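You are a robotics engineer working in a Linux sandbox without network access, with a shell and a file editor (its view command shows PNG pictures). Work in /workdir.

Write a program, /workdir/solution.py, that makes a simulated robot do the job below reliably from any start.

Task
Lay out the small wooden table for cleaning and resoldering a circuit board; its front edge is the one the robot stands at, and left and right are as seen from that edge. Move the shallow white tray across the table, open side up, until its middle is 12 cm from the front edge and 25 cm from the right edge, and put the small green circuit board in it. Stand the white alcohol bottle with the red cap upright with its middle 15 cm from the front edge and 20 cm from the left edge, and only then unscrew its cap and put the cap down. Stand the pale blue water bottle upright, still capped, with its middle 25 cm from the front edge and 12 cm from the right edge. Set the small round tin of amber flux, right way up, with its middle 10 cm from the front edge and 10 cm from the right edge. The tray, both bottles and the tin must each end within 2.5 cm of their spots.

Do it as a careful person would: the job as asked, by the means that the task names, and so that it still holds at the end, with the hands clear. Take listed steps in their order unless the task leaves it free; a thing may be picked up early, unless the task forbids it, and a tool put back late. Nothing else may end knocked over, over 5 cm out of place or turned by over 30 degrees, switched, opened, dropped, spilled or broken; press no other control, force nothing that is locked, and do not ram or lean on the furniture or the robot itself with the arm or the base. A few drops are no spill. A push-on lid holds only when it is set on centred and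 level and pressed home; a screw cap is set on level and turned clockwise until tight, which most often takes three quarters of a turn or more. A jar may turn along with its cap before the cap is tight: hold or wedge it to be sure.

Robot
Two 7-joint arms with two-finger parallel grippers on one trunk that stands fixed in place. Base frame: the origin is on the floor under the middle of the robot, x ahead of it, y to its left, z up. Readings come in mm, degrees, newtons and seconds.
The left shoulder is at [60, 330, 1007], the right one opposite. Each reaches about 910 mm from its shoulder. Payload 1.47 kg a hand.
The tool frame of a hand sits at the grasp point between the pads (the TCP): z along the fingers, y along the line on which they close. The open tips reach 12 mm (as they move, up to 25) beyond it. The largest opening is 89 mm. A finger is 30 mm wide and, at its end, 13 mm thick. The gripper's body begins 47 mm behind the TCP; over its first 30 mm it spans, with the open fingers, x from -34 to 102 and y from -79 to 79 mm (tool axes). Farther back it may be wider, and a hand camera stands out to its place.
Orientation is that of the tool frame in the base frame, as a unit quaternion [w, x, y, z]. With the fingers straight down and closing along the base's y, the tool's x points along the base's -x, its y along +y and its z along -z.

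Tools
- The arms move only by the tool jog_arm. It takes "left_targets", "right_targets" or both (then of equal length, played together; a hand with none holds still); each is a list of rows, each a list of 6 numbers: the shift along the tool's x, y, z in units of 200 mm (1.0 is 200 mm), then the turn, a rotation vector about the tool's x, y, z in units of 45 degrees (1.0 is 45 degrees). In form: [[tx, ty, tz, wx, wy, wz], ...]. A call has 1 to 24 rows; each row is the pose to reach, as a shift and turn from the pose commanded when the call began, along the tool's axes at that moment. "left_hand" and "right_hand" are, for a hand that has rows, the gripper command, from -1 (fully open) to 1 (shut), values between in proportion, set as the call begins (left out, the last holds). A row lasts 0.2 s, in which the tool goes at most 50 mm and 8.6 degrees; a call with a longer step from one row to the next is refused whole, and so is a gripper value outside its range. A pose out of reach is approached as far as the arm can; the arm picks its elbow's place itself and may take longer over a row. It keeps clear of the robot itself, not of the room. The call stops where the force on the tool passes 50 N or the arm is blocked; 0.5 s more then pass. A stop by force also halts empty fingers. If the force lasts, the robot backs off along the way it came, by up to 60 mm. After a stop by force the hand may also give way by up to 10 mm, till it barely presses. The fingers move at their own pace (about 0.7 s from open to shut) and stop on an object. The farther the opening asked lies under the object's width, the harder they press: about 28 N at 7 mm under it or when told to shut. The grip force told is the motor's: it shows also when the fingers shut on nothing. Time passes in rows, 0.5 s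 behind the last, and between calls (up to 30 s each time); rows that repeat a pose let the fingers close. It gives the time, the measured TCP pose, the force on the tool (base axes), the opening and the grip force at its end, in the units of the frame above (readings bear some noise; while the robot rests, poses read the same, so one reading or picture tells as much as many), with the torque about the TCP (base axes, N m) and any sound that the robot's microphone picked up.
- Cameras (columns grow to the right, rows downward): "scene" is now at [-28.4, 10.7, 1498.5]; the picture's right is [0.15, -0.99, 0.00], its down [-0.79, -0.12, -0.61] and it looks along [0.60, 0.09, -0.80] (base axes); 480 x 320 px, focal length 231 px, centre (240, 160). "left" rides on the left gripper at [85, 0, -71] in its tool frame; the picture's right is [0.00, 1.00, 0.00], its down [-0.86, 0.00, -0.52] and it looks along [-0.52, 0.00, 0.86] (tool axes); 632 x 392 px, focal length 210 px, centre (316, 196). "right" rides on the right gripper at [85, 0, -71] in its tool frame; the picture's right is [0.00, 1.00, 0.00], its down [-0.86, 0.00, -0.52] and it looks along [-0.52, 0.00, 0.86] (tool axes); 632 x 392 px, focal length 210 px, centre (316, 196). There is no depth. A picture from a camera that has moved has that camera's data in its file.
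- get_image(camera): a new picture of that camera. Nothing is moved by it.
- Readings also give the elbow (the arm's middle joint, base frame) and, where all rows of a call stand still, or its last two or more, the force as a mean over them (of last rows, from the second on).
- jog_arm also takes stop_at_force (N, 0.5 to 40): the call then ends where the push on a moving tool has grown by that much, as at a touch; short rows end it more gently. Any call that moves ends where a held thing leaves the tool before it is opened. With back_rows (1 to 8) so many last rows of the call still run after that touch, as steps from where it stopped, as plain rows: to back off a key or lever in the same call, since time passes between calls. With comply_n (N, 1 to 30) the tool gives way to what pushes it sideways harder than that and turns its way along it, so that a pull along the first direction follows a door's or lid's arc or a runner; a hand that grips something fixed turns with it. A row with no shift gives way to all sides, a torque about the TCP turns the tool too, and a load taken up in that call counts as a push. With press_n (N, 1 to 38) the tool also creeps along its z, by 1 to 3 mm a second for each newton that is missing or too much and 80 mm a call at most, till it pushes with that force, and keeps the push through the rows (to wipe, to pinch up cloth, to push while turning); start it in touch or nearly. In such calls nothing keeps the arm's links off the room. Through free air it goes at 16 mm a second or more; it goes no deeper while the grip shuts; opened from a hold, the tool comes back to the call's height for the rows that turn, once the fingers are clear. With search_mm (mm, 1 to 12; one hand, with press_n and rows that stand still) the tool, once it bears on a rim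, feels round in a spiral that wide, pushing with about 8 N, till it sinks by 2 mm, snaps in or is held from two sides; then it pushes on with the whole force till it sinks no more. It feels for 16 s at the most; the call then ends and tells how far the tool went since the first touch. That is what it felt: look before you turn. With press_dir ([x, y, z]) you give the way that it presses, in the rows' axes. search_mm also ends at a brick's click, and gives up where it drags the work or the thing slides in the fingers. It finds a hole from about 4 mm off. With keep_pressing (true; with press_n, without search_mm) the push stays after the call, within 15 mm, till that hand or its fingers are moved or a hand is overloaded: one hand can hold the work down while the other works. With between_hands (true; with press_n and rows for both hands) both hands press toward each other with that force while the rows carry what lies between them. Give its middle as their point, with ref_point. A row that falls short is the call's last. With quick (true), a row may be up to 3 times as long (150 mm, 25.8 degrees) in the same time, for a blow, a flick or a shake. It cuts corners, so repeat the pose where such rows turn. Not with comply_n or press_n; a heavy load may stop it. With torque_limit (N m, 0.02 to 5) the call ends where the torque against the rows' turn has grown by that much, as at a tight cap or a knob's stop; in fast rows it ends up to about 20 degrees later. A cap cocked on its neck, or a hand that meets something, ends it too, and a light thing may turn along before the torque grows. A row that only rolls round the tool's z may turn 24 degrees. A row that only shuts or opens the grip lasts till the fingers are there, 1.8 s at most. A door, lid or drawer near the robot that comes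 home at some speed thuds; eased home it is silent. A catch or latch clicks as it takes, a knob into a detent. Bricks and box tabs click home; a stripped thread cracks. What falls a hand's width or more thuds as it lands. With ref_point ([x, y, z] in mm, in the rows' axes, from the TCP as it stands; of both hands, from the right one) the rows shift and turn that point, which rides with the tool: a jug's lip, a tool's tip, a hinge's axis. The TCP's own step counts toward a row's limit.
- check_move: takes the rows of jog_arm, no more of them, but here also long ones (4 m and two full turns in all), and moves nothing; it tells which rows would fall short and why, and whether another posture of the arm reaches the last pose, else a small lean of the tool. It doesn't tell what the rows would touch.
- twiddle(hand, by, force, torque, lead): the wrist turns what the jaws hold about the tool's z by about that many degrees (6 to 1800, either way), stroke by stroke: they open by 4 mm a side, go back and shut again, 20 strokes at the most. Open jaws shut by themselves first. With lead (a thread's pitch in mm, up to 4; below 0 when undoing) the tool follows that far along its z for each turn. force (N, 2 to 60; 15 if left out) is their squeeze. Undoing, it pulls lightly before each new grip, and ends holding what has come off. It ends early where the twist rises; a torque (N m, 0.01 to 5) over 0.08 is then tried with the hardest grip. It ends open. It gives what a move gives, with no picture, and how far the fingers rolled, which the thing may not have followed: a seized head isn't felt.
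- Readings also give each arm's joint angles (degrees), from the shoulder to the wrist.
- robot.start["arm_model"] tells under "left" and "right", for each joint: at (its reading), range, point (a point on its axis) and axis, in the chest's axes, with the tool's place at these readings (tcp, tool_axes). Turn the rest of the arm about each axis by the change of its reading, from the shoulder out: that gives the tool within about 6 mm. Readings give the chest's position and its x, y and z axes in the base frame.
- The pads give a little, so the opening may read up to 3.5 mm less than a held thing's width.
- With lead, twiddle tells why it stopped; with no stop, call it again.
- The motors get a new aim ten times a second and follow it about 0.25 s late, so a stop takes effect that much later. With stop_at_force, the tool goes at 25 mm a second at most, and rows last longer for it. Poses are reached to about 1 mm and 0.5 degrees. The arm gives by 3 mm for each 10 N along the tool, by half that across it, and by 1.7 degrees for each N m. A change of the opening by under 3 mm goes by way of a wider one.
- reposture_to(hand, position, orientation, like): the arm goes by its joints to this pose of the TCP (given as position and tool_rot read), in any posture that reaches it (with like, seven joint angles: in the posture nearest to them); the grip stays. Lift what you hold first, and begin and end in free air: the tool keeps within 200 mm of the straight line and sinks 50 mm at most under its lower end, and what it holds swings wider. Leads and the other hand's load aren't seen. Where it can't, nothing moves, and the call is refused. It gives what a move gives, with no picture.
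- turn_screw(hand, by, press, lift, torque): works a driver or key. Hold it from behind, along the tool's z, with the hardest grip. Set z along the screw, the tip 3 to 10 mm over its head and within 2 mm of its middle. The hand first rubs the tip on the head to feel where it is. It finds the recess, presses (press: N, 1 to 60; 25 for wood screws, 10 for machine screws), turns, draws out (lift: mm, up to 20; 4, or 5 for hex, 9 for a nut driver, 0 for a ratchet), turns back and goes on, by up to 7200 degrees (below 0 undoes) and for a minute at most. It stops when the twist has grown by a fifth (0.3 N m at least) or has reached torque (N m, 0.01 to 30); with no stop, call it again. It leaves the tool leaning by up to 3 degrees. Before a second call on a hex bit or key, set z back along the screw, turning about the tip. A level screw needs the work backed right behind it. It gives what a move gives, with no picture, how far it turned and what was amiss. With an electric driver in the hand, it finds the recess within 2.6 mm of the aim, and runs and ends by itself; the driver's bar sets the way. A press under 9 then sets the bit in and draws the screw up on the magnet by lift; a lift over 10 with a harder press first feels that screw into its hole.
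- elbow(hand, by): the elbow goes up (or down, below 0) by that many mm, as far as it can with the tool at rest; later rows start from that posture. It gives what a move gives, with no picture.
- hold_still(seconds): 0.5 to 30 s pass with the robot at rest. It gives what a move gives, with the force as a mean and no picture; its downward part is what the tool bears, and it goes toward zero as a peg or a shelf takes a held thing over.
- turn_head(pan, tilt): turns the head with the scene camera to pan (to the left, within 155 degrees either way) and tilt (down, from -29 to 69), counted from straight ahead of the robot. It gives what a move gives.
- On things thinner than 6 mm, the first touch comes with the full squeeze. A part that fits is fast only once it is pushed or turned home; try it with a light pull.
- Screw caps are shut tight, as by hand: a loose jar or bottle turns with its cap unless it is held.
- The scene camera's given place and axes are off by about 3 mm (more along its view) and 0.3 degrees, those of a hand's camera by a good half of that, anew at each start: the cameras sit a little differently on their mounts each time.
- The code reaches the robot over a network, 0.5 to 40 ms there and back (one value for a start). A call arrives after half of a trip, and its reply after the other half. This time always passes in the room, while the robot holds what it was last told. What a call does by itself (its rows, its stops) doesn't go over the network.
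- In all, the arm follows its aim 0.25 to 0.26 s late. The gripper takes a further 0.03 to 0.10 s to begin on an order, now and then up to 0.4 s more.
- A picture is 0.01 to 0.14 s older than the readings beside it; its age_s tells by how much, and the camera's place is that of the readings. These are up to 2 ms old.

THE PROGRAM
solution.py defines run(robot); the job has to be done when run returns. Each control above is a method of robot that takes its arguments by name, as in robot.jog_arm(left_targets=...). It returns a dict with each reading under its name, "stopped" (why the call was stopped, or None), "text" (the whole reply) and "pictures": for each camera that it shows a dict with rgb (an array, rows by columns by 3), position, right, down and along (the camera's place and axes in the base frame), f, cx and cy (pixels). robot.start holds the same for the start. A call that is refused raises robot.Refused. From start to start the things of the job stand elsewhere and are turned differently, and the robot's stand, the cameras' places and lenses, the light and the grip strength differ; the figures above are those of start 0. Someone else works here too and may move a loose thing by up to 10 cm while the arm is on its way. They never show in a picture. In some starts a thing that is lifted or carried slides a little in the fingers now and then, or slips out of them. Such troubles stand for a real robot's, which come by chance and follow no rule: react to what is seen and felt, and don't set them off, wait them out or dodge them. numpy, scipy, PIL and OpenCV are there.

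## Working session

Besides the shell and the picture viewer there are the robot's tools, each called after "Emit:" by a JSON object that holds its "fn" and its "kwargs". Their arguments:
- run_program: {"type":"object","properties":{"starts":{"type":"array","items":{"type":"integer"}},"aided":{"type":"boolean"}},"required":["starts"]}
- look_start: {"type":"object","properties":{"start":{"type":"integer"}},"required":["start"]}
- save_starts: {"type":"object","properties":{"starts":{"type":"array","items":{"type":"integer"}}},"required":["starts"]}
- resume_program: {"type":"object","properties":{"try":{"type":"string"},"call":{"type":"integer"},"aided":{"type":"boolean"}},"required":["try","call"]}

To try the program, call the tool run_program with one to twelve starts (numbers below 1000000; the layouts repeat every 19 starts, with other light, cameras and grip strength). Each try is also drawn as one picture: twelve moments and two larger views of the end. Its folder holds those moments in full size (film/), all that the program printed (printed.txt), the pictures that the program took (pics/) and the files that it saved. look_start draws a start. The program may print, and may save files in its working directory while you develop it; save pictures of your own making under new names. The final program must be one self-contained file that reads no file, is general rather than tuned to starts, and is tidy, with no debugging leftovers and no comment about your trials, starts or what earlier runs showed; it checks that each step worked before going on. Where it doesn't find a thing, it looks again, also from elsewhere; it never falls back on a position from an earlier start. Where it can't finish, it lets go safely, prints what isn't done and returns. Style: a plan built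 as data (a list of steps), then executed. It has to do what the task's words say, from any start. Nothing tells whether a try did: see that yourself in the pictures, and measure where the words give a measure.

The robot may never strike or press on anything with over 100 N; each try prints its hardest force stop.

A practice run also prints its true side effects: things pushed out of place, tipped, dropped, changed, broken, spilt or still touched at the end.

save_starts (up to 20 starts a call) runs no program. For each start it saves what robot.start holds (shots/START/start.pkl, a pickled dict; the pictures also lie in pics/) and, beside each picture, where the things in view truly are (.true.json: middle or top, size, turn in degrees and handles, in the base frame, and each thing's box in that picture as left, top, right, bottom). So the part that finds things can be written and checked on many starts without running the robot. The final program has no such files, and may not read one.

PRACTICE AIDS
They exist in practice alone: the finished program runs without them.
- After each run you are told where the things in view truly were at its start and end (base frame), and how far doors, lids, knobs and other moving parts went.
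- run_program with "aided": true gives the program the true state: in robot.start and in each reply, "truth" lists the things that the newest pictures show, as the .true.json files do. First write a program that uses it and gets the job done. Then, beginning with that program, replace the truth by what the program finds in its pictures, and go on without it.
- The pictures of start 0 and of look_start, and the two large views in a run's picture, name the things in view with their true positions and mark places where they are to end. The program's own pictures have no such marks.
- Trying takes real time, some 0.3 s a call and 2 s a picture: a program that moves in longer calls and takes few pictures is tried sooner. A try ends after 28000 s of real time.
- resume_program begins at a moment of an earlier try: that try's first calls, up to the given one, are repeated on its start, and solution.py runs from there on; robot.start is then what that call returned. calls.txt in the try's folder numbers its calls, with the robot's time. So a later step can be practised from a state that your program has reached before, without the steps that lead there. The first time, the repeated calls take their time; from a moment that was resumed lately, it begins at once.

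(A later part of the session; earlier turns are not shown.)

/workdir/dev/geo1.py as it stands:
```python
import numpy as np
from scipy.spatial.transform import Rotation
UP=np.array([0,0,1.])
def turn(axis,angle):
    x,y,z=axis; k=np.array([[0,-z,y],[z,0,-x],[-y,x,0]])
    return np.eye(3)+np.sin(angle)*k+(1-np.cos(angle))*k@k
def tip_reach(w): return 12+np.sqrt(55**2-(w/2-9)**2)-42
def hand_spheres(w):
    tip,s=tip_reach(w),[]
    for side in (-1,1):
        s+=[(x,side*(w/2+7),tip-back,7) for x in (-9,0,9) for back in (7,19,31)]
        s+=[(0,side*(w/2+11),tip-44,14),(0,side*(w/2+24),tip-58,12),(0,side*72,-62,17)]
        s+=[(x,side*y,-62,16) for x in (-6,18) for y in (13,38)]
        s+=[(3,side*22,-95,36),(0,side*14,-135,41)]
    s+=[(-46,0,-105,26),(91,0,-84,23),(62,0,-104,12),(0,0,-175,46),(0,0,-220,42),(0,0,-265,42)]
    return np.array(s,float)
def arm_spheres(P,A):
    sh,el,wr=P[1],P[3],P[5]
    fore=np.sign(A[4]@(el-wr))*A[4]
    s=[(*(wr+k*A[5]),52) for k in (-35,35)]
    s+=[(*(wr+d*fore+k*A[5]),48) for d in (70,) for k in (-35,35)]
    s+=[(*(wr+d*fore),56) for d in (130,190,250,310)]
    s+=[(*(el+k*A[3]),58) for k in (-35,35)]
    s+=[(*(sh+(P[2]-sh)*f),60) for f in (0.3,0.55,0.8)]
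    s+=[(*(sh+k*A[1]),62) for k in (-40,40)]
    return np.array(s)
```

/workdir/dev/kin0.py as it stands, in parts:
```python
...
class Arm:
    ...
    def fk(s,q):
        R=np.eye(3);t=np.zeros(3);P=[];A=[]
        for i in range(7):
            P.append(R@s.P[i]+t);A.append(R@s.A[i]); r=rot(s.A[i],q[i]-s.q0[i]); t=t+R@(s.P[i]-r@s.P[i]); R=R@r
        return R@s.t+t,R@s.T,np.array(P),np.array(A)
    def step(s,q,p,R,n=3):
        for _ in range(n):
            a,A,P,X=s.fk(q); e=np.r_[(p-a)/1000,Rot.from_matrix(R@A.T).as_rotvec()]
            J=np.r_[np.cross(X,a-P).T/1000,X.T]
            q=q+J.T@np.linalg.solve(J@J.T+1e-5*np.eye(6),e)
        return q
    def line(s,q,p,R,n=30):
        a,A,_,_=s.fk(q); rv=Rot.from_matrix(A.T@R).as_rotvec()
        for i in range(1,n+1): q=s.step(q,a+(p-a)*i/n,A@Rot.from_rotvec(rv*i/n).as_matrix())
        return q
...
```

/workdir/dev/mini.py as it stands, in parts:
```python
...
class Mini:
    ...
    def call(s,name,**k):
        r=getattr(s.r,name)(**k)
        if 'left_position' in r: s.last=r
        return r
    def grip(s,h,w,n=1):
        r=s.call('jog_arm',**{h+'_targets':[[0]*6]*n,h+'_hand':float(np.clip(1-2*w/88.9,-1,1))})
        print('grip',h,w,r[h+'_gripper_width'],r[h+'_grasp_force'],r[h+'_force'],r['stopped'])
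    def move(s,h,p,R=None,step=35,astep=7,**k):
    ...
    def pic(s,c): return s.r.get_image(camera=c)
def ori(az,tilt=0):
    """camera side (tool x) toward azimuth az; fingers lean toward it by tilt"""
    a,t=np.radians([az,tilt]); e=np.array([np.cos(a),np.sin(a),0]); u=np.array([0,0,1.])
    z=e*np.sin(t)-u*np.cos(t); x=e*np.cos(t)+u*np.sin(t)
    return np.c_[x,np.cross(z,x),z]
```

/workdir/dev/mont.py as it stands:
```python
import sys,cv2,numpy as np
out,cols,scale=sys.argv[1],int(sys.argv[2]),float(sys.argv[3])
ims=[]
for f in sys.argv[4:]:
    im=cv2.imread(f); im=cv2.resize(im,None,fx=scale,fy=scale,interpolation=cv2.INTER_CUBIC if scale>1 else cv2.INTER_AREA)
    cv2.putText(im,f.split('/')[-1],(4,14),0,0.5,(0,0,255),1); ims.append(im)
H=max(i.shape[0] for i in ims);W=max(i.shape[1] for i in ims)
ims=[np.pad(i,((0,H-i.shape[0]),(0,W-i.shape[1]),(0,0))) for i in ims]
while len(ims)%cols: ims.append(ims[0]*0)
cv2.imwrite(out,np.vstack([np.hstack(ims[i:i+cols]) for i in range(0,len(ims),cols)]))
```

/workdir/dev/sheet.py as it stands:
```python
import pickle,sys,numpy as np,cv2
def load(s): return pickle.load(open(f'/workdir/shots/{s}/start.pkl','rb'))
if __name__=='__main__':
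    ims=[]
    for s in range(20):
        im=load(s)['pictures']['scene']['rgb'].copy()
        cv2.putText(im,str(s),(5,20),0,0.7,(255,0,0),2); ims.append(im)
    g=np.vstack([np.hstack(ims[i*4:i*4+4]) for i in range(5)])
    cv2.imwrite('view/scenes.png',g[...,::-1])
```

View /workdir/view/a.png

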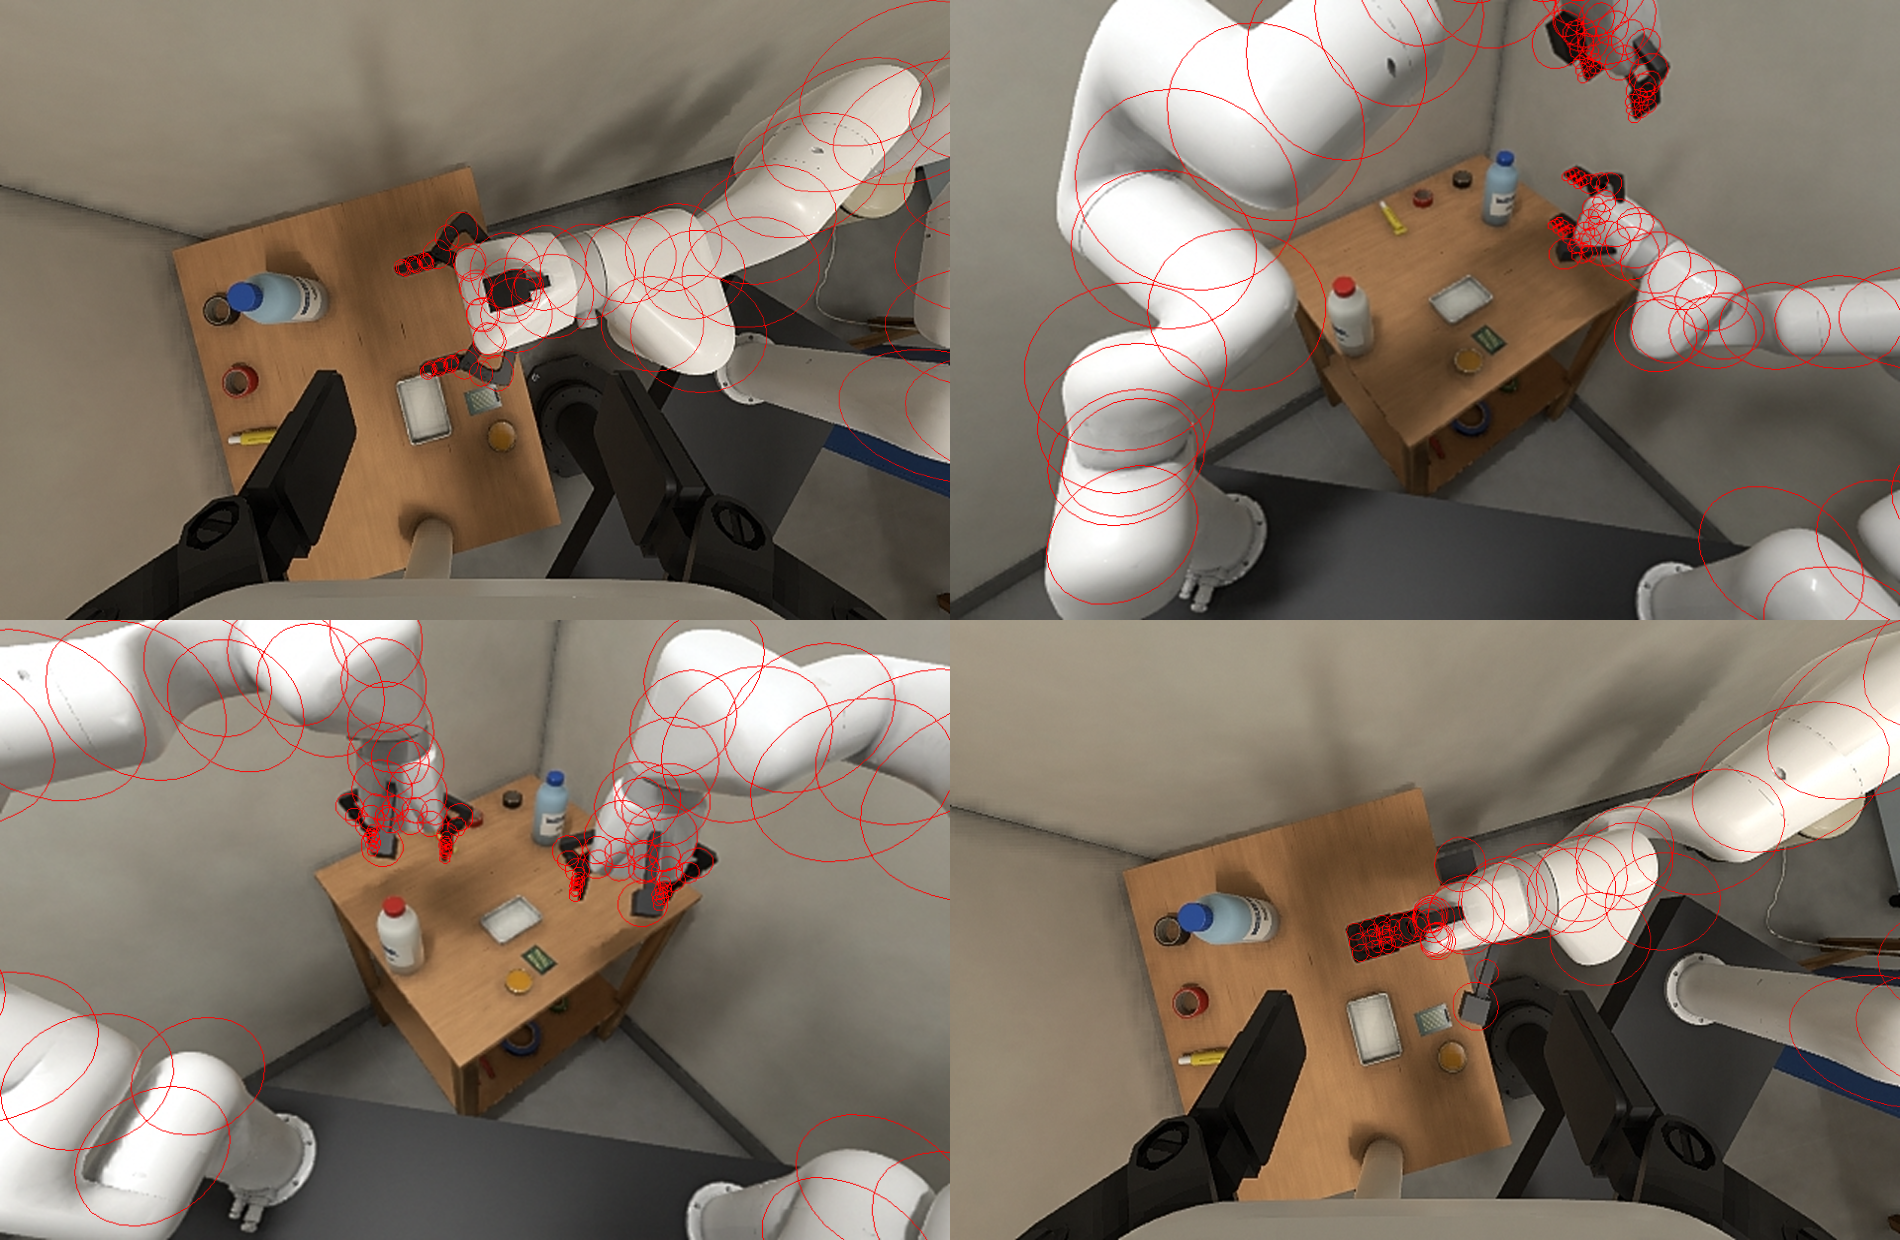

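View /workdir/view/b.png

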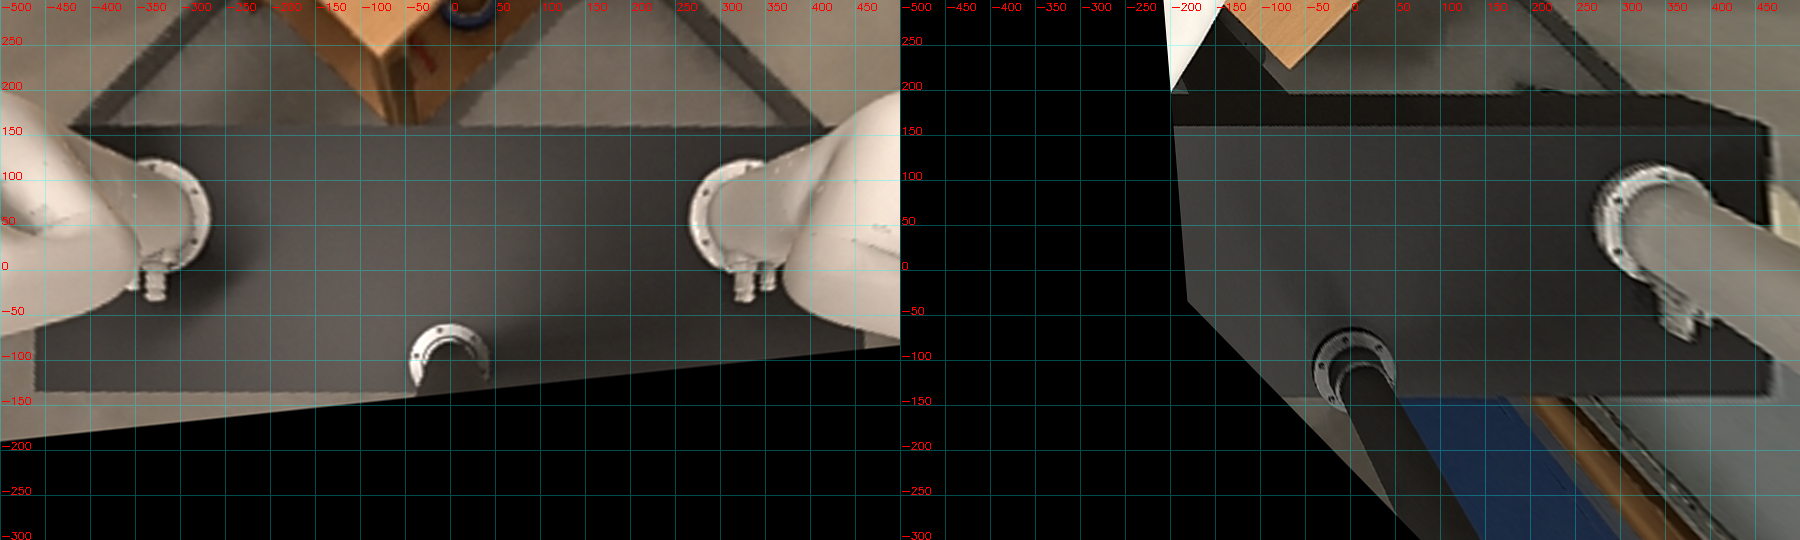

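```bash
cd /workdir/dev; cat > explore_hold.py <<'E'
from kin0 import *
from geo1 import *
import geo1,sys
def arm_spheres(P,A):
    sh,el,wr=P[1],P[3],P[5]
    fore=np.sign(A[4]@(el-wr))*A[4]
    s=[(*(wr+k*A[5]),56) for k in (-25,25)]
    s+=[(*(wr+70*fore+k*A[5]),48) for k in (-25,25)]
    s+=[(*(wr+d*fore),56) for d in (130,190,250,310)]
    s+=[(*(el+k*A[3]),66) for k in (-50,50)]
    s+=[(*(sh+(P[2]-sh)*f),62) for f in (0.55,0.8)]
    return np.array(s)
def stance(c,yaw):
    a=np.radians(yaw); R=turn(UP,a); o=np.array([*c,760.])-R@[320,280,0]; return o,R
def box(p,lo,hi):
    d=np.maximum(np.array(lo)-p,p-np.array(hi)); return np.linalg.norm(np.maximum(d,0),axis=-1)+np.minimum(d.max(-1),0)
def clear(a,q,o,T):
    p,R,P,A=a.fk(q); h=hand_spheres(89); S=np.r_[np.c_[h[:,:3]@R.T+p,h[:,3]],arm_spheres(P,A)]
    X=(S[:,:3]-o)@T
    d=np.minimum.reduce([box(X,(0,0,-760),(640,560,0)),650-X[:,0],570-X[:,1],box(S[:,:3],(-137,-462,600),(160,462,740))])-S[:,3]
    base=np.hypot(*(S[:-2,:2]-P[0,:2]).T)-60-S[:-2,3]+np.maximum(S[:-2,2]-1060,0)
    return min(d.min(),base.min())
def margin(a,q): return np.degrees(np.minimum(q-a.lim[:,0],a.lim[:,1]-q).min())
def swivel(a,q,d):
    p,R,P,X=a.fk(q); J=np.r_[np.cross(X,p-P).T/1000,X.T]; n=np.linalg.svd(J)[2][-1]
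    n*=np.sign(n@d); return a.step(q+0.1*n,p,R),n
st=load(0)
np.set_printoptions(precision=0,suppress=True,linewidth=150)
for c,yaw in [((658,50),-45),((693,85),-45),((500,-430),-90)]:
  o,T=stance(c,yaw); print('stance',c,yaw)
  for h in ['left','right']:
    a=Arm(st,h); b=o+T@[200,150,0]; az0=np.degrees(np.arctan2(*(b-a.P[0])[1::-1]))
    q0=np.radians([az0*(-1 if h=='left' else 1),0,0,100,0,80,0])
    for daz in [-60,-40,-20,0,20,40,60]:
      for tilt,z in [(90,85),(80,60)]:
        R=ori(az0+daz,tilt); p=b+[0,0,z]; pre=p-R[:,2]*80
        q=a.line(q0,pre+[0,0,200],ori(az0+daz,0),10); q=a.line(q,pre+[0,0,200],R,15); q=a.line(q,pre,R,10); q1=q; q=a.line(q,p,R,5)
        err=np.linalg.norm(a.fk(q)[0]-p)
        s='%s az %4.0f tilt %d: jog clr %4.0f %4.0f mar %4.0f %4.0f err %.0f %s'%(h,az0+daz-yaw,tilt,clear(a,q1,o,T),clear(a,q,o,T),margin(a,q1),margin(a,q),err,np.degrees(q))
        best=(-999,)
        for sg in (1,-1):
            qq=q; d=sg*np.ones(7)
            for i in range(30):
                qq,d=swivel(a,qq,d); sc=min(clear(a,qq,o,T),margin(a,qq)*2)
                if sc>best[0]: best=(sc,clear(a,qq,o,T),margin(a,qq),np.degrees(qq),a.fk(qq)[2][3][2])
        print(s,'| best clr %.0f mar %.0f %s elbz %.0f'%best[1:])
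E
python3 explore_hold.py
```

```text
stance (658, 50) -45
left az  -49 tilt 90: jog clr   13   13 mar   15   16 err 0 [  20.   39.  -16.  122.   97.   98. -159.] | best clr 13 mar 36 [ -59.   82.   69.  127.   29.   33. -131.] elbz 1027
left az  -49 tilt 80: jog clr   21    7 mar   18   18 err 0 [  22.   36.  -15.  123.   94.   87. -157.] | best clr 7 mar 41 [ -57.   77.   69.  129.   24.   27. -125.] elbz 1052
left az  -29 tilt 90: jog clr   13   13 mar   12   16 err 0 [  50.   38.  -39.  139.  127.  103. -159.] | best clr 13 mar 9 [  83.   73.  -64.  143.  166.  127. -128.] elbz 1071
left az  -29 tilt 80: jog clr   21    7 mar   14   17 err 0 [  50.   34.  -38.  139.  123.   89. -158.] | best clr 7 mar 7 [  90.   83.  -68.  144.  168.  122. -119.] elbz 1025
left az   -9 tilt 90: jog clr   13   13 mar    3   -6 err 0 [ 109. -122. -117.  152.  -10.  -33. -122.] | best clr 13 mar 15 [ 124. -101. -124.  147.  -44.  -44.  -78.] elbz 922
left az   -9 tilt 80: jog clr   21    7 mar   13    5 err 0 [ 118. -111. -113.  151.   -4.  -41. -114.] | best clr 7 mar 16 [ 159.  -63. -145.  142.  -42.  -69.  -36.] elbz 1102
left az   11 tilt 90: jog clr   -9  -17 mar  -24  -10 err 0 [  34.   58.   -0.  137.    0. -105.    0.] | best clr 13 mar 15 [103. 103. -59. 144.  34. -80.  84.] elbz 915
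left az   11 tilt 80: jog clr   13   -1 mar  -13    0 err 0 [ 34.  54.  -0. 141.   0. -95.   0.] | best clr 7 mar 15 [103. 102. -63. 146.  20. -80.  87.] elbz 925
left az   31 tilt 90: jog clr   13  -12 mar    3   -6 err 0 [ -41. -122.  117.  152.   10.  -33.  122.] | best clr 13 mar 13 [ -54. -103.  123.  147.   41.  -42.   82.] elbz 911
left az   31 tilt 80: jog clr   21    7 mar   13    5 err 0 [ -50. -111.  113.  151.    4.  -41.  114.] | best clr 7 mar 34 [-69. -81. 128. 147.  37. -54.  63.] elbz 1021
left az   51 tilt 90: jog clr   13   13 mar   12   16 err 0 [  19.   38.   39.  139. -127.  103.  159.] | best clr 13 mar 9 [ -14.   73.   64.  143. -166.  127.  128.] elbz 1071
left az   51 tilt 80: jog clr   21    7 mar   14   17 err 0 [  19.   34.   38.  139. -123.   89.  158.] | best clr 7 mar 7 [ -22.   83.   68.  144. -168.  122.  119.] elbz 1025
left az   71 tilt 90: jog clr   20   13 mar   15   16 err 0 [ 48.  39.  16. 122. -97.  98. 159.] | best clr 13 mar 36 [128.  82. -69. 127. -29.  33. 131.] elbz 1027
left az   71 tilt 80: jog clr   29    7 mar   18   18 err 0 [ 47.  36.  15. 123. -94.  87. 157.] | best clr 7 mar 41 [126.  77. -69. 129. -24.  27. 125.] elbz 1052
right az   27 tilt 90: jog clr   13   13 mar   21   21 err 0 [ 65.  42.   3. 112. -95.  90. 154.] | best clr 13 mar 24 [130.  94. -73. 118. -11.  31. 116.] elbz 971
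right az   27 tilt 80: jog clr   21    7 mar   23   23 err 0 [ 63.  40.   2. 113. -92.  80. 152.] | best clr 7 mar 30 [128.  88. -71. 119.  -5.  26. 109.] elbz 999
right az   47 tilt 90: jog clr   13   13 mar   13   15 err 0 [  45.   36.   19.  129. -123.   90.  160.] | best clr 13 mar 9 [  -4.   73.   64.  134. -166.  120.  126.] elbz 1070
right az   47 tilt 80: jog clr   21    7 mar   16   17 err 0 [  44.   33.   17.  128. -120.   78.  158.] | best clr 7 mar 4 [127.  84. -76. 125. -78.   5. 171.] elbz 1027
right az   67 tilt 90: jog clr   18   13 mar   17   15 err 0 [   9.   38.   41.  141. -160.   91.  155.] | best clr 13 mar 7 [  39.   30.   14.  139. -150.   83.  168.] elbz 1237
right az   67 tilt 80: jog clr   27    7 mar   17   20 err 0 [   8.   36.   42.  139. -155.   78.  153.] | best clr 7 mar 5 [ -18.   61.   62.  141. -170.   87.  130.] elbz 1130
right az   87 tilt 90: jog clr   11   13 mar  -14   -1 err 0 [ 42.  58.  -0. 128.   0. -96.   0.] | best clr 13 mar 9 [-25. 109.  66. 135. -30. -73. -88.] elbz 894
right az   87 tilt 80: jog clr   26    7 mar   -3    9 err 0 [ 42.  54.  -0. 132.   0. -86.   0.] | best clr 7 mar 8 [109. 110. -71. 137.  16. -73.  95.] elbz 892
right az  107 tilt 90: jog clr   22   13 mar   17   15 err 0 [  74.   38.  -41.  141.  160.   91. -155.] | best clr 13 mar 7 [  44.   30.  -14.  139.  150.   83. -168.] elbz 1237
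right az  107 tilt 80: jog clr   31    7 mar   17   20 err 0 [  75.   36.  -42.  139.  155.   78. -154.] | best clr 7 mar 5 [ 101.   61.  -62.  141.  170.   87. -130.] elbz 1130
right az  127 tilt 90: jog clr   13   13 mar   13   15 err 0 [  38.   36.  -19.  129.  123.   90. -160.] | best clr 13 mar 9 [  87.   73.  -64.  134.  166.  120. -126.] elbz 1070
right az  127 tilt 80: jog clr   21    7 mar   16   17 err 0 [  39.   33.  -17.  128.  120.   78. -158.] | best clr 7 mar 4 [ -44.   84.   76.  125.   78.    5. -171.] elbz 1027
right az  147 tilt 90: jog clr   13   13 mar   21   21 err 0 [  18.   42.   -3.  112.   95.   90. -154.] | best clr 13 mar 24 [ -47.   94.   73.  118.   11.   31. -116.] elbz 971
right az  147 tilt 80: jog clr   21    7 mar   23   23 err 0 [  20.   40.   -2.  113.   92.   80. -152.] | best clr 7 mar 30 [ -45.   88.   71.  119.    5.   26. -109.] elbz 998
stance (693, 85) -45
left az  -44 tilt 90: jog clr   13   13 mar   17   17 err 0 [  13.   39.  -13.  120.   97.   96. -158.] | best clr 13 mar 33 [ -64.   85.   70.  125.   25.   32. -128.] elbz 1014
left az  -44 tilt 80: jog clr   21    7 mar   19   19 err 0 [  14.   36.  -13.  121.   94.   85. -156.] | best clr 7 mar 38 [ -61.   80.   69.  127.   20.   27. -122.] elbz 1040
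left az  -24 tilt 90: jog clr   13   13 mar   12   15 err 0 [  39.   36.  -34.  137.  125.  100. -160.] | best clr 13 mar 10 [  77.   72.  -64.  141.  165.  125. -128.] elbz 1074
left az  -24 tilt 80: jog clr   21    7 mar   14   17 err 0 [  40.   33.  -32.  137.  122.   86. -158.] | best clr 7 mar 4 [  86.   86.  -69.  142.  171.  121. -116.] elbz 1011
left az   -4 tilt 90: jog clr   13   13 mar    1   -7 err 0 [ 106. -123. -114.  150.   -8.  -33. -123.] | best clr 13 mar 11 [ 118. -105. -122.  146.  -40.  -41.  -83.] elbz 906
left az   -4 tilt 80: jog clr   21    7 mar   11    4 err 0 [ 115. -112. -111.  149.   -2.  -41. -116.] | best clr 7 mar 19 [ 156.  -62. -146.  140.  -42.  -69.  -34.] elbz 1104
left az   16 tilt 90: jog clr    9  -24 mar  -22   -8 err 0 [  29.   58.   -0.  135.    0. -103.    0.] | best clr 13 mar 14 [ 97. 104. -61. 142.  33. -79.  84.] elbz 913
left az   16 tilt 80: jog clr   21   -8 mar  -11    2 err 0 [ 29.  54.  -0. 140.   0. -93.   0.] | best clr 7 mar 16 [ 97. 102. -64. 144.  19. -79.  87.] elbz 925
left az   36 tilt 90: jog clr   13  -15 mar    1   -7 err 0 [ -48. -123.  114.  150.    8.  -33.  123.] | best clr 13 mar 9 [ -59. -107.  121.  146.   37.  -39.   87.] elbz 896
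left az   36 tilt 80: jog clr   21    7 mar   11    4 err 0 [ -57. -112.  111.  149.    2.  -41.  116.] | best clr 7 mar 31 [-73. -85. 125. 145.  34. -50.  68.] elbz 1003
left az   56 tilt 90: jog clr   13   13 mar   12   15 err 0 [  19.   36.   34.  137. -125.  100.  160.] | best clr 13 mar 10 [ -19.   72.   64.  141. -165.  125.  128.] elbz 1074
left az   56 tilt 80: jog clr   21    7 mar   14   17 err 0 [  18.   33.   32.  137. -122.   86.  158.] | best clr 7 mar 4 [ -28.   86.   69.  142. -171.  121.  116.] elbz 1011
left az   76 tilt 90: jog clr   23   13 mar   17   17 err 0 [ 45.  39.  13. 120. -97.  96. 158.] | best clr 13 mar 33 [121.  85. -70. 125. -25.  32. 128.] elbz 1014
left az   76 tilt 80: jog clr   32    7 mar   19   19 err 0 [ 43.  36.  13. 121. -94.  85. 156.] | best clr 7 mar 38 [119.  80. -69. 127. -20.  27. 122.] elbz 1040
right az   27 tilt 90: jog clr   13   13 mar   26   25 err 0 [ 72.  48.  -9. 101. -91.  81. 150.] | best clr 13 mar 13 [123. 105. -78. 107.   7.  32. 102.] elbz 922
right az   27 tilt 80: jog clr   21    7 mar   28   28 err 0 [ 70.  46.  -9. 102. -88.  72. 147.] | best clr 7 mar 19 [122.  99. -76. 108.  14.  29.  94.] elbz 950
right az   47 tilt 90: jog clr   13   13 mar   14   16 err 0 [  57.   39.    4.  118. -121.   80.  159.] | best clr 13 mar 18 [124.  96. -79. 119. -56.   7. 157.] elbz 966
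right az   47 tilt 80: jog clr   21    7 mar   18   18 err 0 [  56.   37.    3.  118. -118.   69.  157.] | best clr 7 mar 26 [121.  91. -79. 119. -52.  -1. 149.] elbz 991
right az   67 tilt 90: jog clr   18   13 mar    9   12 err 0 [  33.   35.   19.  130. -153.   80.  163.] | best clr 13 mar 8 [   2.   49.   48.  132. -167.   88.  145.] elbz 1174
right az   67 tilt 80: jog clr   27    7 mar   11   13 err 0 [  35.   33.   16.  128. -150.   66.  162.] | best clr 7 mar 4 [ -15.   67.   63.  131. -171.   82.  125.] elbz 1102
right az   87 tilt 90: jog clr   26   13 mar   -6    6 err 0 [ 42.  60.  -0. 119.   0. -89.   0.] | best clr 13 mar 7 [-20. 111.  72. 125. -28. -67. -88.] elbz 888
right az   87 tilt 80: jog clr   36    7 mar    5   16 err 0 [ 42.  56.  -0. 123.   0. -79.   0.] | best clr 7 mar 4 [ -21.  114.   78.  127.  -13.  -67. -100.] elbz 878
right az  107 tilt 90: jog clr   21   13 mar    9   12 err 0 [  50.   35.  -19.  130.  153.   80. -163.] | best clr 13 mar 8 [  82.   49.  -48.  132.  167.   88. -145.] elbz 1174
right az  107 tilt 80: jog clr   31    7 mar   11   13 err 0 [  49.   33.  -16.  128.  150.   66. -162.] | best clr 7 mar 4 [  99.   67.  -63.  131.  171.   82. -125.] elbz 1102
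right az  127 tilt 90: jog clr   13   13 mar   14   16 err 0 [  27.   39.   -4.  118.  121.   80. -159.] | best clr 13 mar 18 [ -41.   96.   79.  119.   56.    7. -157.] elbz 966
right az  127 tilt 80: jog clr   21    7 mar   18   18 err 0 [  28.   37.   -3.  118.  118.   69. -157.] | best clr 7 mar 26 [ -38.   91.   79.  119.   52.   -1. -149.] elbz 991
right az  147 tilt 90: jog clr   13   13 mar   26   25 err 0 [  11.   48.    9.  101.   91.   81. -150.] | best clr 13 mar 13 [ -40.  105.   78.  107.   -8.   33. -102.] elbz 922
right az  147 tilt 80: jog clr   21    7 mar   28   28 err 0 [  13.   46.    9.  102.   88.   72. -147.] | best clr 7 mar 19 [-38.  99.  76. 108. -14.  29. -94.] elbz 949
stance (500, -430) -90
left az  -34 tilt 90: jog clr    1    6 mar  -34  -31 err 0 [ 64. 117.  60. -34.  39.  89. -97.] | best clr -13 mar -30 [ 46. 126.   2. -33.  89.  79. -93.] elbz 791
left az  -34 tilt 80: jog clr   21    7 mar   42   42 err 0 [  28.   64.   29.   76.   69.   59. -133.] | best clr 7 mar 13 [  87.   93.  -75.   80.  162.  113. -112.] elbz 980
left az  -14 tilt 90: jog clr   13   13 mar   17   19 err 0 [  32.   54.   23.   94.  109.   59. -156.] | best clr 13 mar 10 [  -3.  108.   84.  101.    5.    6. -113.] elbz 914
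left az  -14 tilt 80: jog clr   21    7 mar   22   23 err 0 [  33.   53.   23.   93.  105.   48. -152.] | best clr 7 mar 4 [ 104.   91.  -73.  101.  171.   98. -108.] elbz 987
left az    6 tilt 90: jog clr   13   13 mar    2    4 err 0 [  44.   46.   13.  106.  145.   60. -171.] | best clr 13 mar 7 [  97.   58.  -45.  109.  168.   77. -139.] elbz 1132
left az    6 tilt 80: jog clr   21    7 mar    5    6 err 0 [  45.   45.   14.  103.  143.   47. -169.] | best clr 7 mar 5 [ 111.   73.  -62.  108.  170.   71. -120.] elbz 1068
left az   26 tilt 90: jog clr   -2  -42 mar    9   22 err 0 [ 64.  67.   0.  96.  -0. -73.  -0.] | best clr 13 mar 9 [112. 109. -78. 102.  25. -58.  82.] elbz 902
left az   26 tilt 80: jog clr   18  -22 mar   20   31 err 0 [ 64.  63.   0. 101.  -0. -64.  -0.] | best clr 7 mar 5 [113. 113. -87. 104.   9. -57. 100.] elbz 890
left az   46 tilt 90: jog clr   13   13 mar    2    4 err 0 [  84.   46.  -13.  106. -145.   60.  171.] | best clr 13 mar 7 [  31.   58.   45.  109. -168.   77.  139.] elbz 1132
left az   46 tilt 80: jog clr   21    7 mar    5    6 err 0 [  83.   45.  -14.  103. -143.   47.  169.] | best clr 7 mar 5 [  17.   73.   62.  108. -170.   71.  120.] elbz 1068
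left az   66 tilt 90: jog clr   17   13 mar   17   19 err 0 [  97.   54.  -23.   94. -109.   59.  156.] | best clr 13 mar 10 [132. 108. -84. 101.  -5.   6. 113.] elbz 914
left az   66 tilt 80: jog clr   26    7 mar   22   23 err 0 [  95.   53.  -23.   93. -105.   48.  152.] | best clr 7 mar 4 [  24.   91.   73.  101. -171.   98.  108.] elbz 987
left az   86 tilt 90: jog clr    1    9 mar  -34  -31 err 0 [ 64. 117. -60. -34. -39.  89.  97.] | best clr -17 mar -30 [ 82. 126.  -2. -33. -89.  79.  93.] elbz 791
left az   86 tilt 80: jog clr   35    7 mar   42   42 err 0 [100.  64. -29.  76. -69.  59. 133.] | best clr 7 mar 13 [  41.   93.   75.   80. -162.  113.  112.] elbz 981
right az   34 tilt 90: jog clr   13   13 mar   31   24 err 0 [-44. -71. 118. 157. -16.  44. 133.] | best clr 13 mar 7 [-83. -32. 139. 152. -61.  73. 168.] elbz 1236
right az   34 tilt 80: jog clr   21    7 mar   28   22 err 0 [-47. -65. 115. 159. -15.  36. 131.] | best clr 7 mar 4 [-117.  -20.  168.  153.  -71.   78.  171.] elbz 1265
right az   54 tilt 90: jog clr   13    7 mar   13    9 err 0 [-24. -83. 131. 172.   9.  22. 123.] | best clr 13 mar 9 [-40. -60. 116. 168. -55.  35. 166.] elbz 1132
right az   54 tilt 80: jog clr   21    5 mar    9    7 err 0 [-30. -77. 127. 174.   8.  13. 120.] | best clr 7 mar 4 [-45. -52. 110. 168. -68.  31. 171.] elbz 1173
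right az   74 tilt 90: jog clr  -39  -20 mar   -0   -7 err 0 [-18. -87. 127. 179. -55.   4. 182.] | best clr -17 mar -10 [-18. -86. 126. 178. -59.   5. 185.] elbz 996
right az   74 tilt 80: jog clr  -79  -49 mar  -36  -41 err 0 [131. -69.  42. 222.  -5.  94. 139.] | best clr -48 mar -41 [134. -67.  42. 222.  -2.  94. 141.] elbz 1159
right az   94 tilt 90: jog clr  -91  -87 mar -362 -375 err 0 [ -49. -491.   -2.  241.  -76.  307.   66.] | best clr -56 mar -342 [-158. -458.  -12.  246. -159.  244.   22.] elbz 1019
right az   94 tilt 80: jog clr  -87  -58 mar -154 -171 err 0 [   5. -287.   -1.  163.    1.  224.    2.] | best clr -52 mar -138 [ 100. -254.  -23.  175.   56.  275.  103.] elbz 879
right az  114 tilt 90: jog clr  -37  -17 mar   -0  -10 err 0 [  26.  -86. -126.  178.   59.    5. -185.] | best clr -21 mar -7 [  25.  -87. -127.  179.   55.    4. -182.] elbz 992
right az  114 tilt 80: jog clr  -53  -29 mar   -6   -2 err 0 [  25.  -98. -127.  180.   50.  -19. -177.] | best clr -23 mar -9 [  23. -102. -126.  179.   58.  -21. -184.] elbz 918
right az  134 tilt 90: jog clr   13    7 mar   13    9 err 0 [  31.  -83. -131.  172.   -9.   22. -123.] | best clr 13 mar 9 [  48.  -60. -116.  168.   55.   35. -166.] elbz 1132
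right az  134 tilt 80: jog clr   21    6 mar    9    7 err 0 [  37.  -77. -127.  174.   -8.   13. -121.] | best clr 7 mar 4 [  53.  -52. -110.  168.   68.   32. -171.] elbz 1173
right az  154 tilt 90: jog clr   13   13 mar   31   24 err 0 [  52.  -71. -118.  157.   16.   44. -133.] | best clr 13 mar 7 [  90.  -32. -139.  152.   61.   74. -168.] elbz 1236
right az  154 tilt 80: jog clr   21    7 mar   28   22 err 0 [  54.  -65. -115.  159.   15.   36. -131.] | best clr 7 mar 4 [ 125.  -20. -168.  153.   71.   78. -171.] elbz 1265
```

```bash
cd /workdir; cat dev/mini.py > solution.py; cat >> solution.py <<'E'
T=Rot.from_euler('z',-45,degrees=True).as_matrix(); O=np.array([658,50,760.])-T@[320,280,0]
def tip(w): return 12+np.sqrt(55**2-(w/2-9)**2)-42
def run(robot):
    m=Mini(robot)
    def go(h,p,az,tilt=0,**k): return m.move(h,O+T@np.array(p,float),T@ori(az,tilt),**k)
    def look(c,*names):
        r=m.pic(c)
        for t in r['truth']:
            if 'centre' in t and t['name'] in names: print('   TRUE',t['name'],np.round(T.T@(np.array(t['centre'])-O)),t['yaw']+45,t['tilt'])
    def still():
        r=m.call('hold_still',seconds=0.5); print('   mean',r.get('right_mean force'),r.get('left_mean force'),r['right_gripper_width'],r['right_moment'])
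    m.move('left',[380,300,1130],ori(-70)); m.move('left',[330,430,1130],ori(15))
    R='right'
    go(R,[262,187,300],180); look(R,'parts tray'); go(R,[262,187,70],180); look(R,'parts tray')
    go(R,[262,187,4+tip(75)],180,stop_at_force=6); m.grip(R,67); still(); look(R,'parts tray')
    go(R,[262,187,4+tip(75)+15],180); still(); go(R,[390,120,4+tip(75)+15],180,step=20); look(R,'parts tray')
    go(R,[390,120,tip(75)],180,stop_at_force=3); still(); m.grip(R,89); go(R,[390,120,80],180); look(R,'parts tray')
    go(R,[246,83,70],183); m.grip(R,76); look(R,'bare logic board')
    go(R,[246,83,tip(76)+8],183); go(R,[246,83,tip(76)-5],183,stop_at_force=3); still()
    go(R,[246,83,tip(60)+0.3],183); m.grip(R,52); still(); look(R,'bare logic board')
    go(R,[246,83,tip(60)+28],183); still(); look(R,'bare logic board'); go(R,[390,120,tip(60)+28],90,step=20); look(R,'bare logic board')
    go(R,[390,120,tip(60)-3],90,stop_at_force=3); still(); m.grip(R,68); go(R,[390,120,80],90); look(R,'bare logic board','parts tray')
    m.grip(R,70)
    go(R,[390,120,260],90); go(R,[40,229,260],100); look(R,'alcohol bottle')
    go(R,[40,229,179],100,stop_at_force=6); m.grip(R,0); still(); look(R,'alcohol bottle')
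    go(R,[40,229,199],100); still(); go(R,[200,150,199],100,step=20); look(R,'alcohol bottle'); still()
    go(R,[200,150,170],100,stop_at_force=4); still(); m.grip(R,70); go(R,[200,150,280],100); look(R,'alcohol bottle'); m.pic('scene')
E
```

```text
(no output)
```

Emit:
{"fn": "run_program", "kwargs": {"starts": [0], "aided": true}}

```text
start 0: the program ran to its end; ended at 67 s after 58 calls; force stops 0; side effects: none; picture: runs/005_start0/film.png
truly, at the start (base frame, mm): parts tray middle [551.0, 25.0, 768.0], turned -45.0 degrees; side table top [629.0, -177.0, 760.0], turned -45.0 degrees; bare logic board middle [466.0, -37.0, 761.0], turned -132.0 degrees; alcohol bottle middle [424.0, 212.0, 846.0], turned -45.0 degrees; side table middle [658.0, 50.0, 380.0], turned -45.0 degrees; distilled water bottle middle [819.0, -31.0, 846.0], turned 63.0 degrees; flux tin middle [407.0, -3.0, 767.0], turned 176.0 degrees; lid middle [424.0, 212.0, 927.0], turned -45.0 degrees
truly, at the end (base frame, mm): parts tray middle [594.0, -111.0, 768.0], turned -45.0 degrees; side table top [629.0, -177.0, 760.0], turned -45.0 degrees; bare logic board middle [469.0, -34.0, 761.0], turned -131.0 degrees; alcohol bottle middle [480.0, 44.0, 846.0], turned -45.0 degrees; side table middle [658.0, 50.0, 380.0], turned -45.0 degrees; distilled water bottle middle [819.0, -31.0, 846.0], turned 63.0 degrees; flux tin middle [407.0, -3.0, 767.0], turned 176.0 degrees; lid middle [480.0, 44.0, 927.0], turned -45.0 degrees; lid middle [819.0, -31.0, 927.0], turned 63.0 degrees; glue tube middle [776.0, 211.0, 770.0], turned 35.0 degrees
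 as much as was asked; the commanded pose now lies on the row's line, as far along as the tool got ["stopped in row 1 (right hand): the force on the tool changed by as much as was asked; the commanded pose now lies on the row's line, as far along as the tool got"]
   mean [-0.11, -0.4, 0.59] [0.01, 0.15, 0.07] 52.0 [-0.05, -0.01, -0.02]
grip right 68 67.9 0.1 [0.6, -0.6, -1.2] None
move right [ 594. -113.  840.] err [0.2 0.3 0.1] 0.3 J [49.9, 32.6, -32.7, 99.7, 20.9, 53.7, -36.4] F [0.0, -0.3, -0.4] w 67.9 None []
   TRUE parts tray [389. 121.   8.] 0.0 0
   TRUE bare logic board [246.  87.   1.] -86.0 0
grip right 70 70.0 0.0 [-0.2, -0.2, -0.6] None
move right [ 594. -113. 1020.] err [-1.2 -0.1  0.4] 0.3 J [50.6, 23.2, -36.5, 82.5, 13.7, 78.7, -31.6] F [-0.3, -0.2, 1.1] w 70.0 None []
move right [ 424.  212. 1020.] err [ 0.1 -1.5  2. ] 0.3 J [66.8, 42.4, -22.5, 49.3, 15.1, 90.3, -5.1] F [0.5, -0.2, -0.2] w 70.0 None []
   TRUE alcohol bottle [ 40. 229.  86.] 0.0 0
move right [424. 212. 939.] err [ 0.7 -0.3 -0.4] 0.3 J [71.1, 41.2, -24.8, 66.1, 16.8, 75.8, -7.3] F [-0.4, -0.7, 0.2] w 70.0 None []
grip right 0 34.4 27.7 [0.5, -0.4, -0.8] None
   mean [-0.12, -0.46, 0.19] [0.12, -0.08, 0.08] 34.4 [-0.04, -0.04, 0.0]
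   TRUE alcohol bottle [ 41. 230.  86.] 0.0 0
move right [424. 212. 959.] err [ 0.3  0.7 -0.1] 0.2 J [70.4, 41.4, -24.5, 62.3, 16.4, 79.4, -6.7] F [0.0, 0.0, -1.9] w 34.4 None []
   mean [-0.09, -0.26, -2.49] [-0.13, -0.21, 0.12] 34.4 [-0.01, 0.02, 0.0]
move right [481.  43. 959.] err [ 0.3  2.8 -0.5] 0.2 J [67.5, 21.0, -30.7, 94.4, 11.6, 67.7, -21.0] F [-0.6, 0.6, -1.8] w 34.4 None []
   TRUE alcohol bottle [197. 153. 106.] 0.0 1
   mean [-0.26, 0.1, -2.5] [-0.04, -0.31, 0.05] 34.4 [0.0, -0.05, 0.02]
move right [481.  43. 930.] err [-0.3 -0.4  8.9] 0.1 J [67.2, 21.4, -30.1, 97.0, 11.7, 64.8, -21.2] F [-0.2, -0.3, -2.5] w 34.4 stopped in row 1 (right hand): the force on the tool changed by as much as was asked; the commanded pose now lies on the row's line, as far along as the tool got ["stopped in row 1 (right hand): the force on the tool changed by as much as was asked; the commanded pose now lies on the row's line, as far along as the tool got"]
   mean [-0.06, -0.15, -2.47] [-0.19, -0.1, 0.09] 34.4 [0.02, -0.02, 0.01]
grip right 70 70.4 0.0 [0.1, 0.1, -0.5] None
move right [ 481.   43. 1040.] err [ 2.   0.6 -0.9] 0.1 J [65.1, 19.3, -29.5, 82.9, 9.6, 80.2, -19.6] F [1.1, -0.6, -0.2] w 70.4 None []
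   TRUE alcohol bottle [198. 150.  86.] 0.0 0
```

```bash
cd /workdir; sed -e 's/stopped in row \([0-9]*\) (right hand): the force on the tool changed.*/TOUCH \1/' -e 's/J \[[^]]*\]//' runs/005_start0/printed.txt | cut -c1-160 | head -48; python3 dev/mont.py view/a.png 4 0.75 $(ls runs/005_start0/pics/*.png | grep -v 000_)
```

```text
move left [ 380.  300. 1130.] err [-0.4  0.   0.9] 0.2  F [-0.2, 0.3, 0.2] w 88.9 None []
move left [ 330.  430. 1130.] err [-0.9  0.3 -0.3] 0.2  F [0.3, 0.4, 0.2] w 88.9 None []
move right [ 551.   25. 1060.] err [-0.7 -0.2 -1.1] 0.3  F [-0.4, 0.2, -0.8] w 88.6 None []
   TRUE parts tray [262. 187.   8.] 0.0 0
move right [551.  25. 830.] err [2.1 1.3 0.6] 0.4  F [0.0, 0.3, 0.1] w 88.6 None []
   TRUE parts tray [262. 187.   8.] 0.0 0
move right [551.  25. 781.] err [-0.3 -1.3  0.3] 0.4  F [0.4, -0.8, 0.0] w 88.6 None []
grip right 67 75.0 27.4 [1.0, 0.4, 0.7] None
   mean [0.02, -0.04, 0.18] [0.04, -0.06, 0.0] 75.0 [0.01, 0.03, 0.02]
   TRUE parts tray [262. 185.   8.] 0.0 0
move right [551.  25. 796.] err [-0.2  0.1 -0.6] 0.4  F [0.7, -0.6, 0.9] w 75.0 None []
   mean [0.05, -0.2, -0.3] [0.15, 0.11, -0.14] 75.0 [-0.02, -0.01, -0.02]
move right [ 594. -113.  796.] err [-0.9 -0.3  0.6] 0.3  F [-0.2, 0.5, -0.6] w 75.0 None []
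   TRUE parts tray [389. 119.  23.] 0.0 0
move right [ 594. -113.  777.] err [-0.1  0.6  4.8] 0.4  F [0.3, -0.2, 0.5] w 75.0 TOUCH 2
   mean [0.19, -0.23, 0.68] [0.12, -0.09, -0.03] 75.0 [-0.08, 0.0, -0.02]
grip right 89 88.9 0.0 [0.6, 0.5, -0.4] None
move right [ 594. -113.  840.] err [-0.7 -0.1 -1. ] 0.4  F [-0.7, 0.0, 0.1] w 88.9 None []
   TRUE parts tray [388. 120.   8.] 0.0 0
move right [466. -37. 830.] err [0.9 0.1 0.8] 0.3  F [0.1, -0.1, 0.5] w 88.9 None []
grip right 76 76.0 0.0 [-0.3, -0.5, 0.7] None
   TRUE bare logic board [246.  83.   1.] -87.0 0
move right [466. -37. 785.] err [ 0.7  1.3 -0.9] 0.3  F [-0.7, -0.5, 0.1] w 76.0 None []
move right [466. -37. 772.] err [-0.4  0.5  5.4] 0.2  F [-0.2, -0.4, 0.3] w 76.0 TOUCH 2
   mean [0.2, -0.17, 0.4] [-0.08, 0.26, -0.14] 76.0 [-0.01, -0.02, -0.01]
move right [466. -37. 781.] err [-0.3 -0.8  0.4] 0.2  F [-0.1, 0.9, -0.7] w 76.0 None []
grip right 52 52.0 0.6 [-1.5, -0.8, 2.8] None
   mean [0.04, -0.39, 3.33] [-0.16, -0.02, -0.09] 52.0 [0.09, -0.05, 0.03]
   TRUE bare logic board [246.  87.   1.] -86.0 0
move right [466. -37. 809.] err [ 0.3  0.1 -2.5] 0.4  F [-0.3, -0.3, -0.3] w 52.0 None []
   mean [0.0, -0.08, -0.06] [0.11, -0.04, -0.02] 52.0 [0.01, 0.01, 0.02]
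   TRUE bare logic board [246.  87.   1.] -86.0 0
move right [ 594. -113.  809.] err [-1.   0.2  0.7] 0.3  F [0.1, -0.6, 0.3] w 52.0 None []
   TRUE bare logic board [246.  87.   1.] -86.0 0
move right [ 594. -113.  778.] err [-0.6 -0.3  8.6] 0.3  F [-0.6, 0.5, 1.1] w 52.0 TOUCH 1
   mean [-0.11, -0.4, 0.59] [0.01, 0.15, 0.07] 52.0 [-0.05, -0.01, -0.02]
grip right 68 67.9 0.1 [0.6, -0.6, -1.2] None
move right [ 594. -113.  840.] err [0.2 0.3 0.1] 0.3  F [0.0, -0.3, -0.4] w 67.9 None []
   TRUE parts tray [389. 121.   8.] 0.0 0
   TRUE bare logic board [246.  87.   1.] -86.0 0
grip right 70 70.0 0.0 [-0.2, -0.2, -0.6] None
move right [ 594. -113. 1020.] err [-1.2 -0.1  0.4] 0.3  F [-0.3, -0.2, 1.1] w 70.0 None []
move right [ 424.  212. 1020.] err [ 0.1 -1.5  2. ] 0.3  F [0.5, -0.2, -0.2] w 70.0 None []
   TRUE alcohol bottle [ 40. 229.  86.] 0.0 0
move right [424. 212. 939.] err [ 0.7 -0.3 -0.4] 0.3  F [-0.4, -0.7, 0.2] w 70.0 None []
grip right 0 34.4 27.7 [0.5, -0.4, -0.8] None
   mean [-0.12, -0.46, 0.19] [0.12, -0.08, 0.08] 34.4 [-0.04, -0.04, 0.0]
   TRUE alcohol bottle [ 41. 230.  86.] 0.0 0
```

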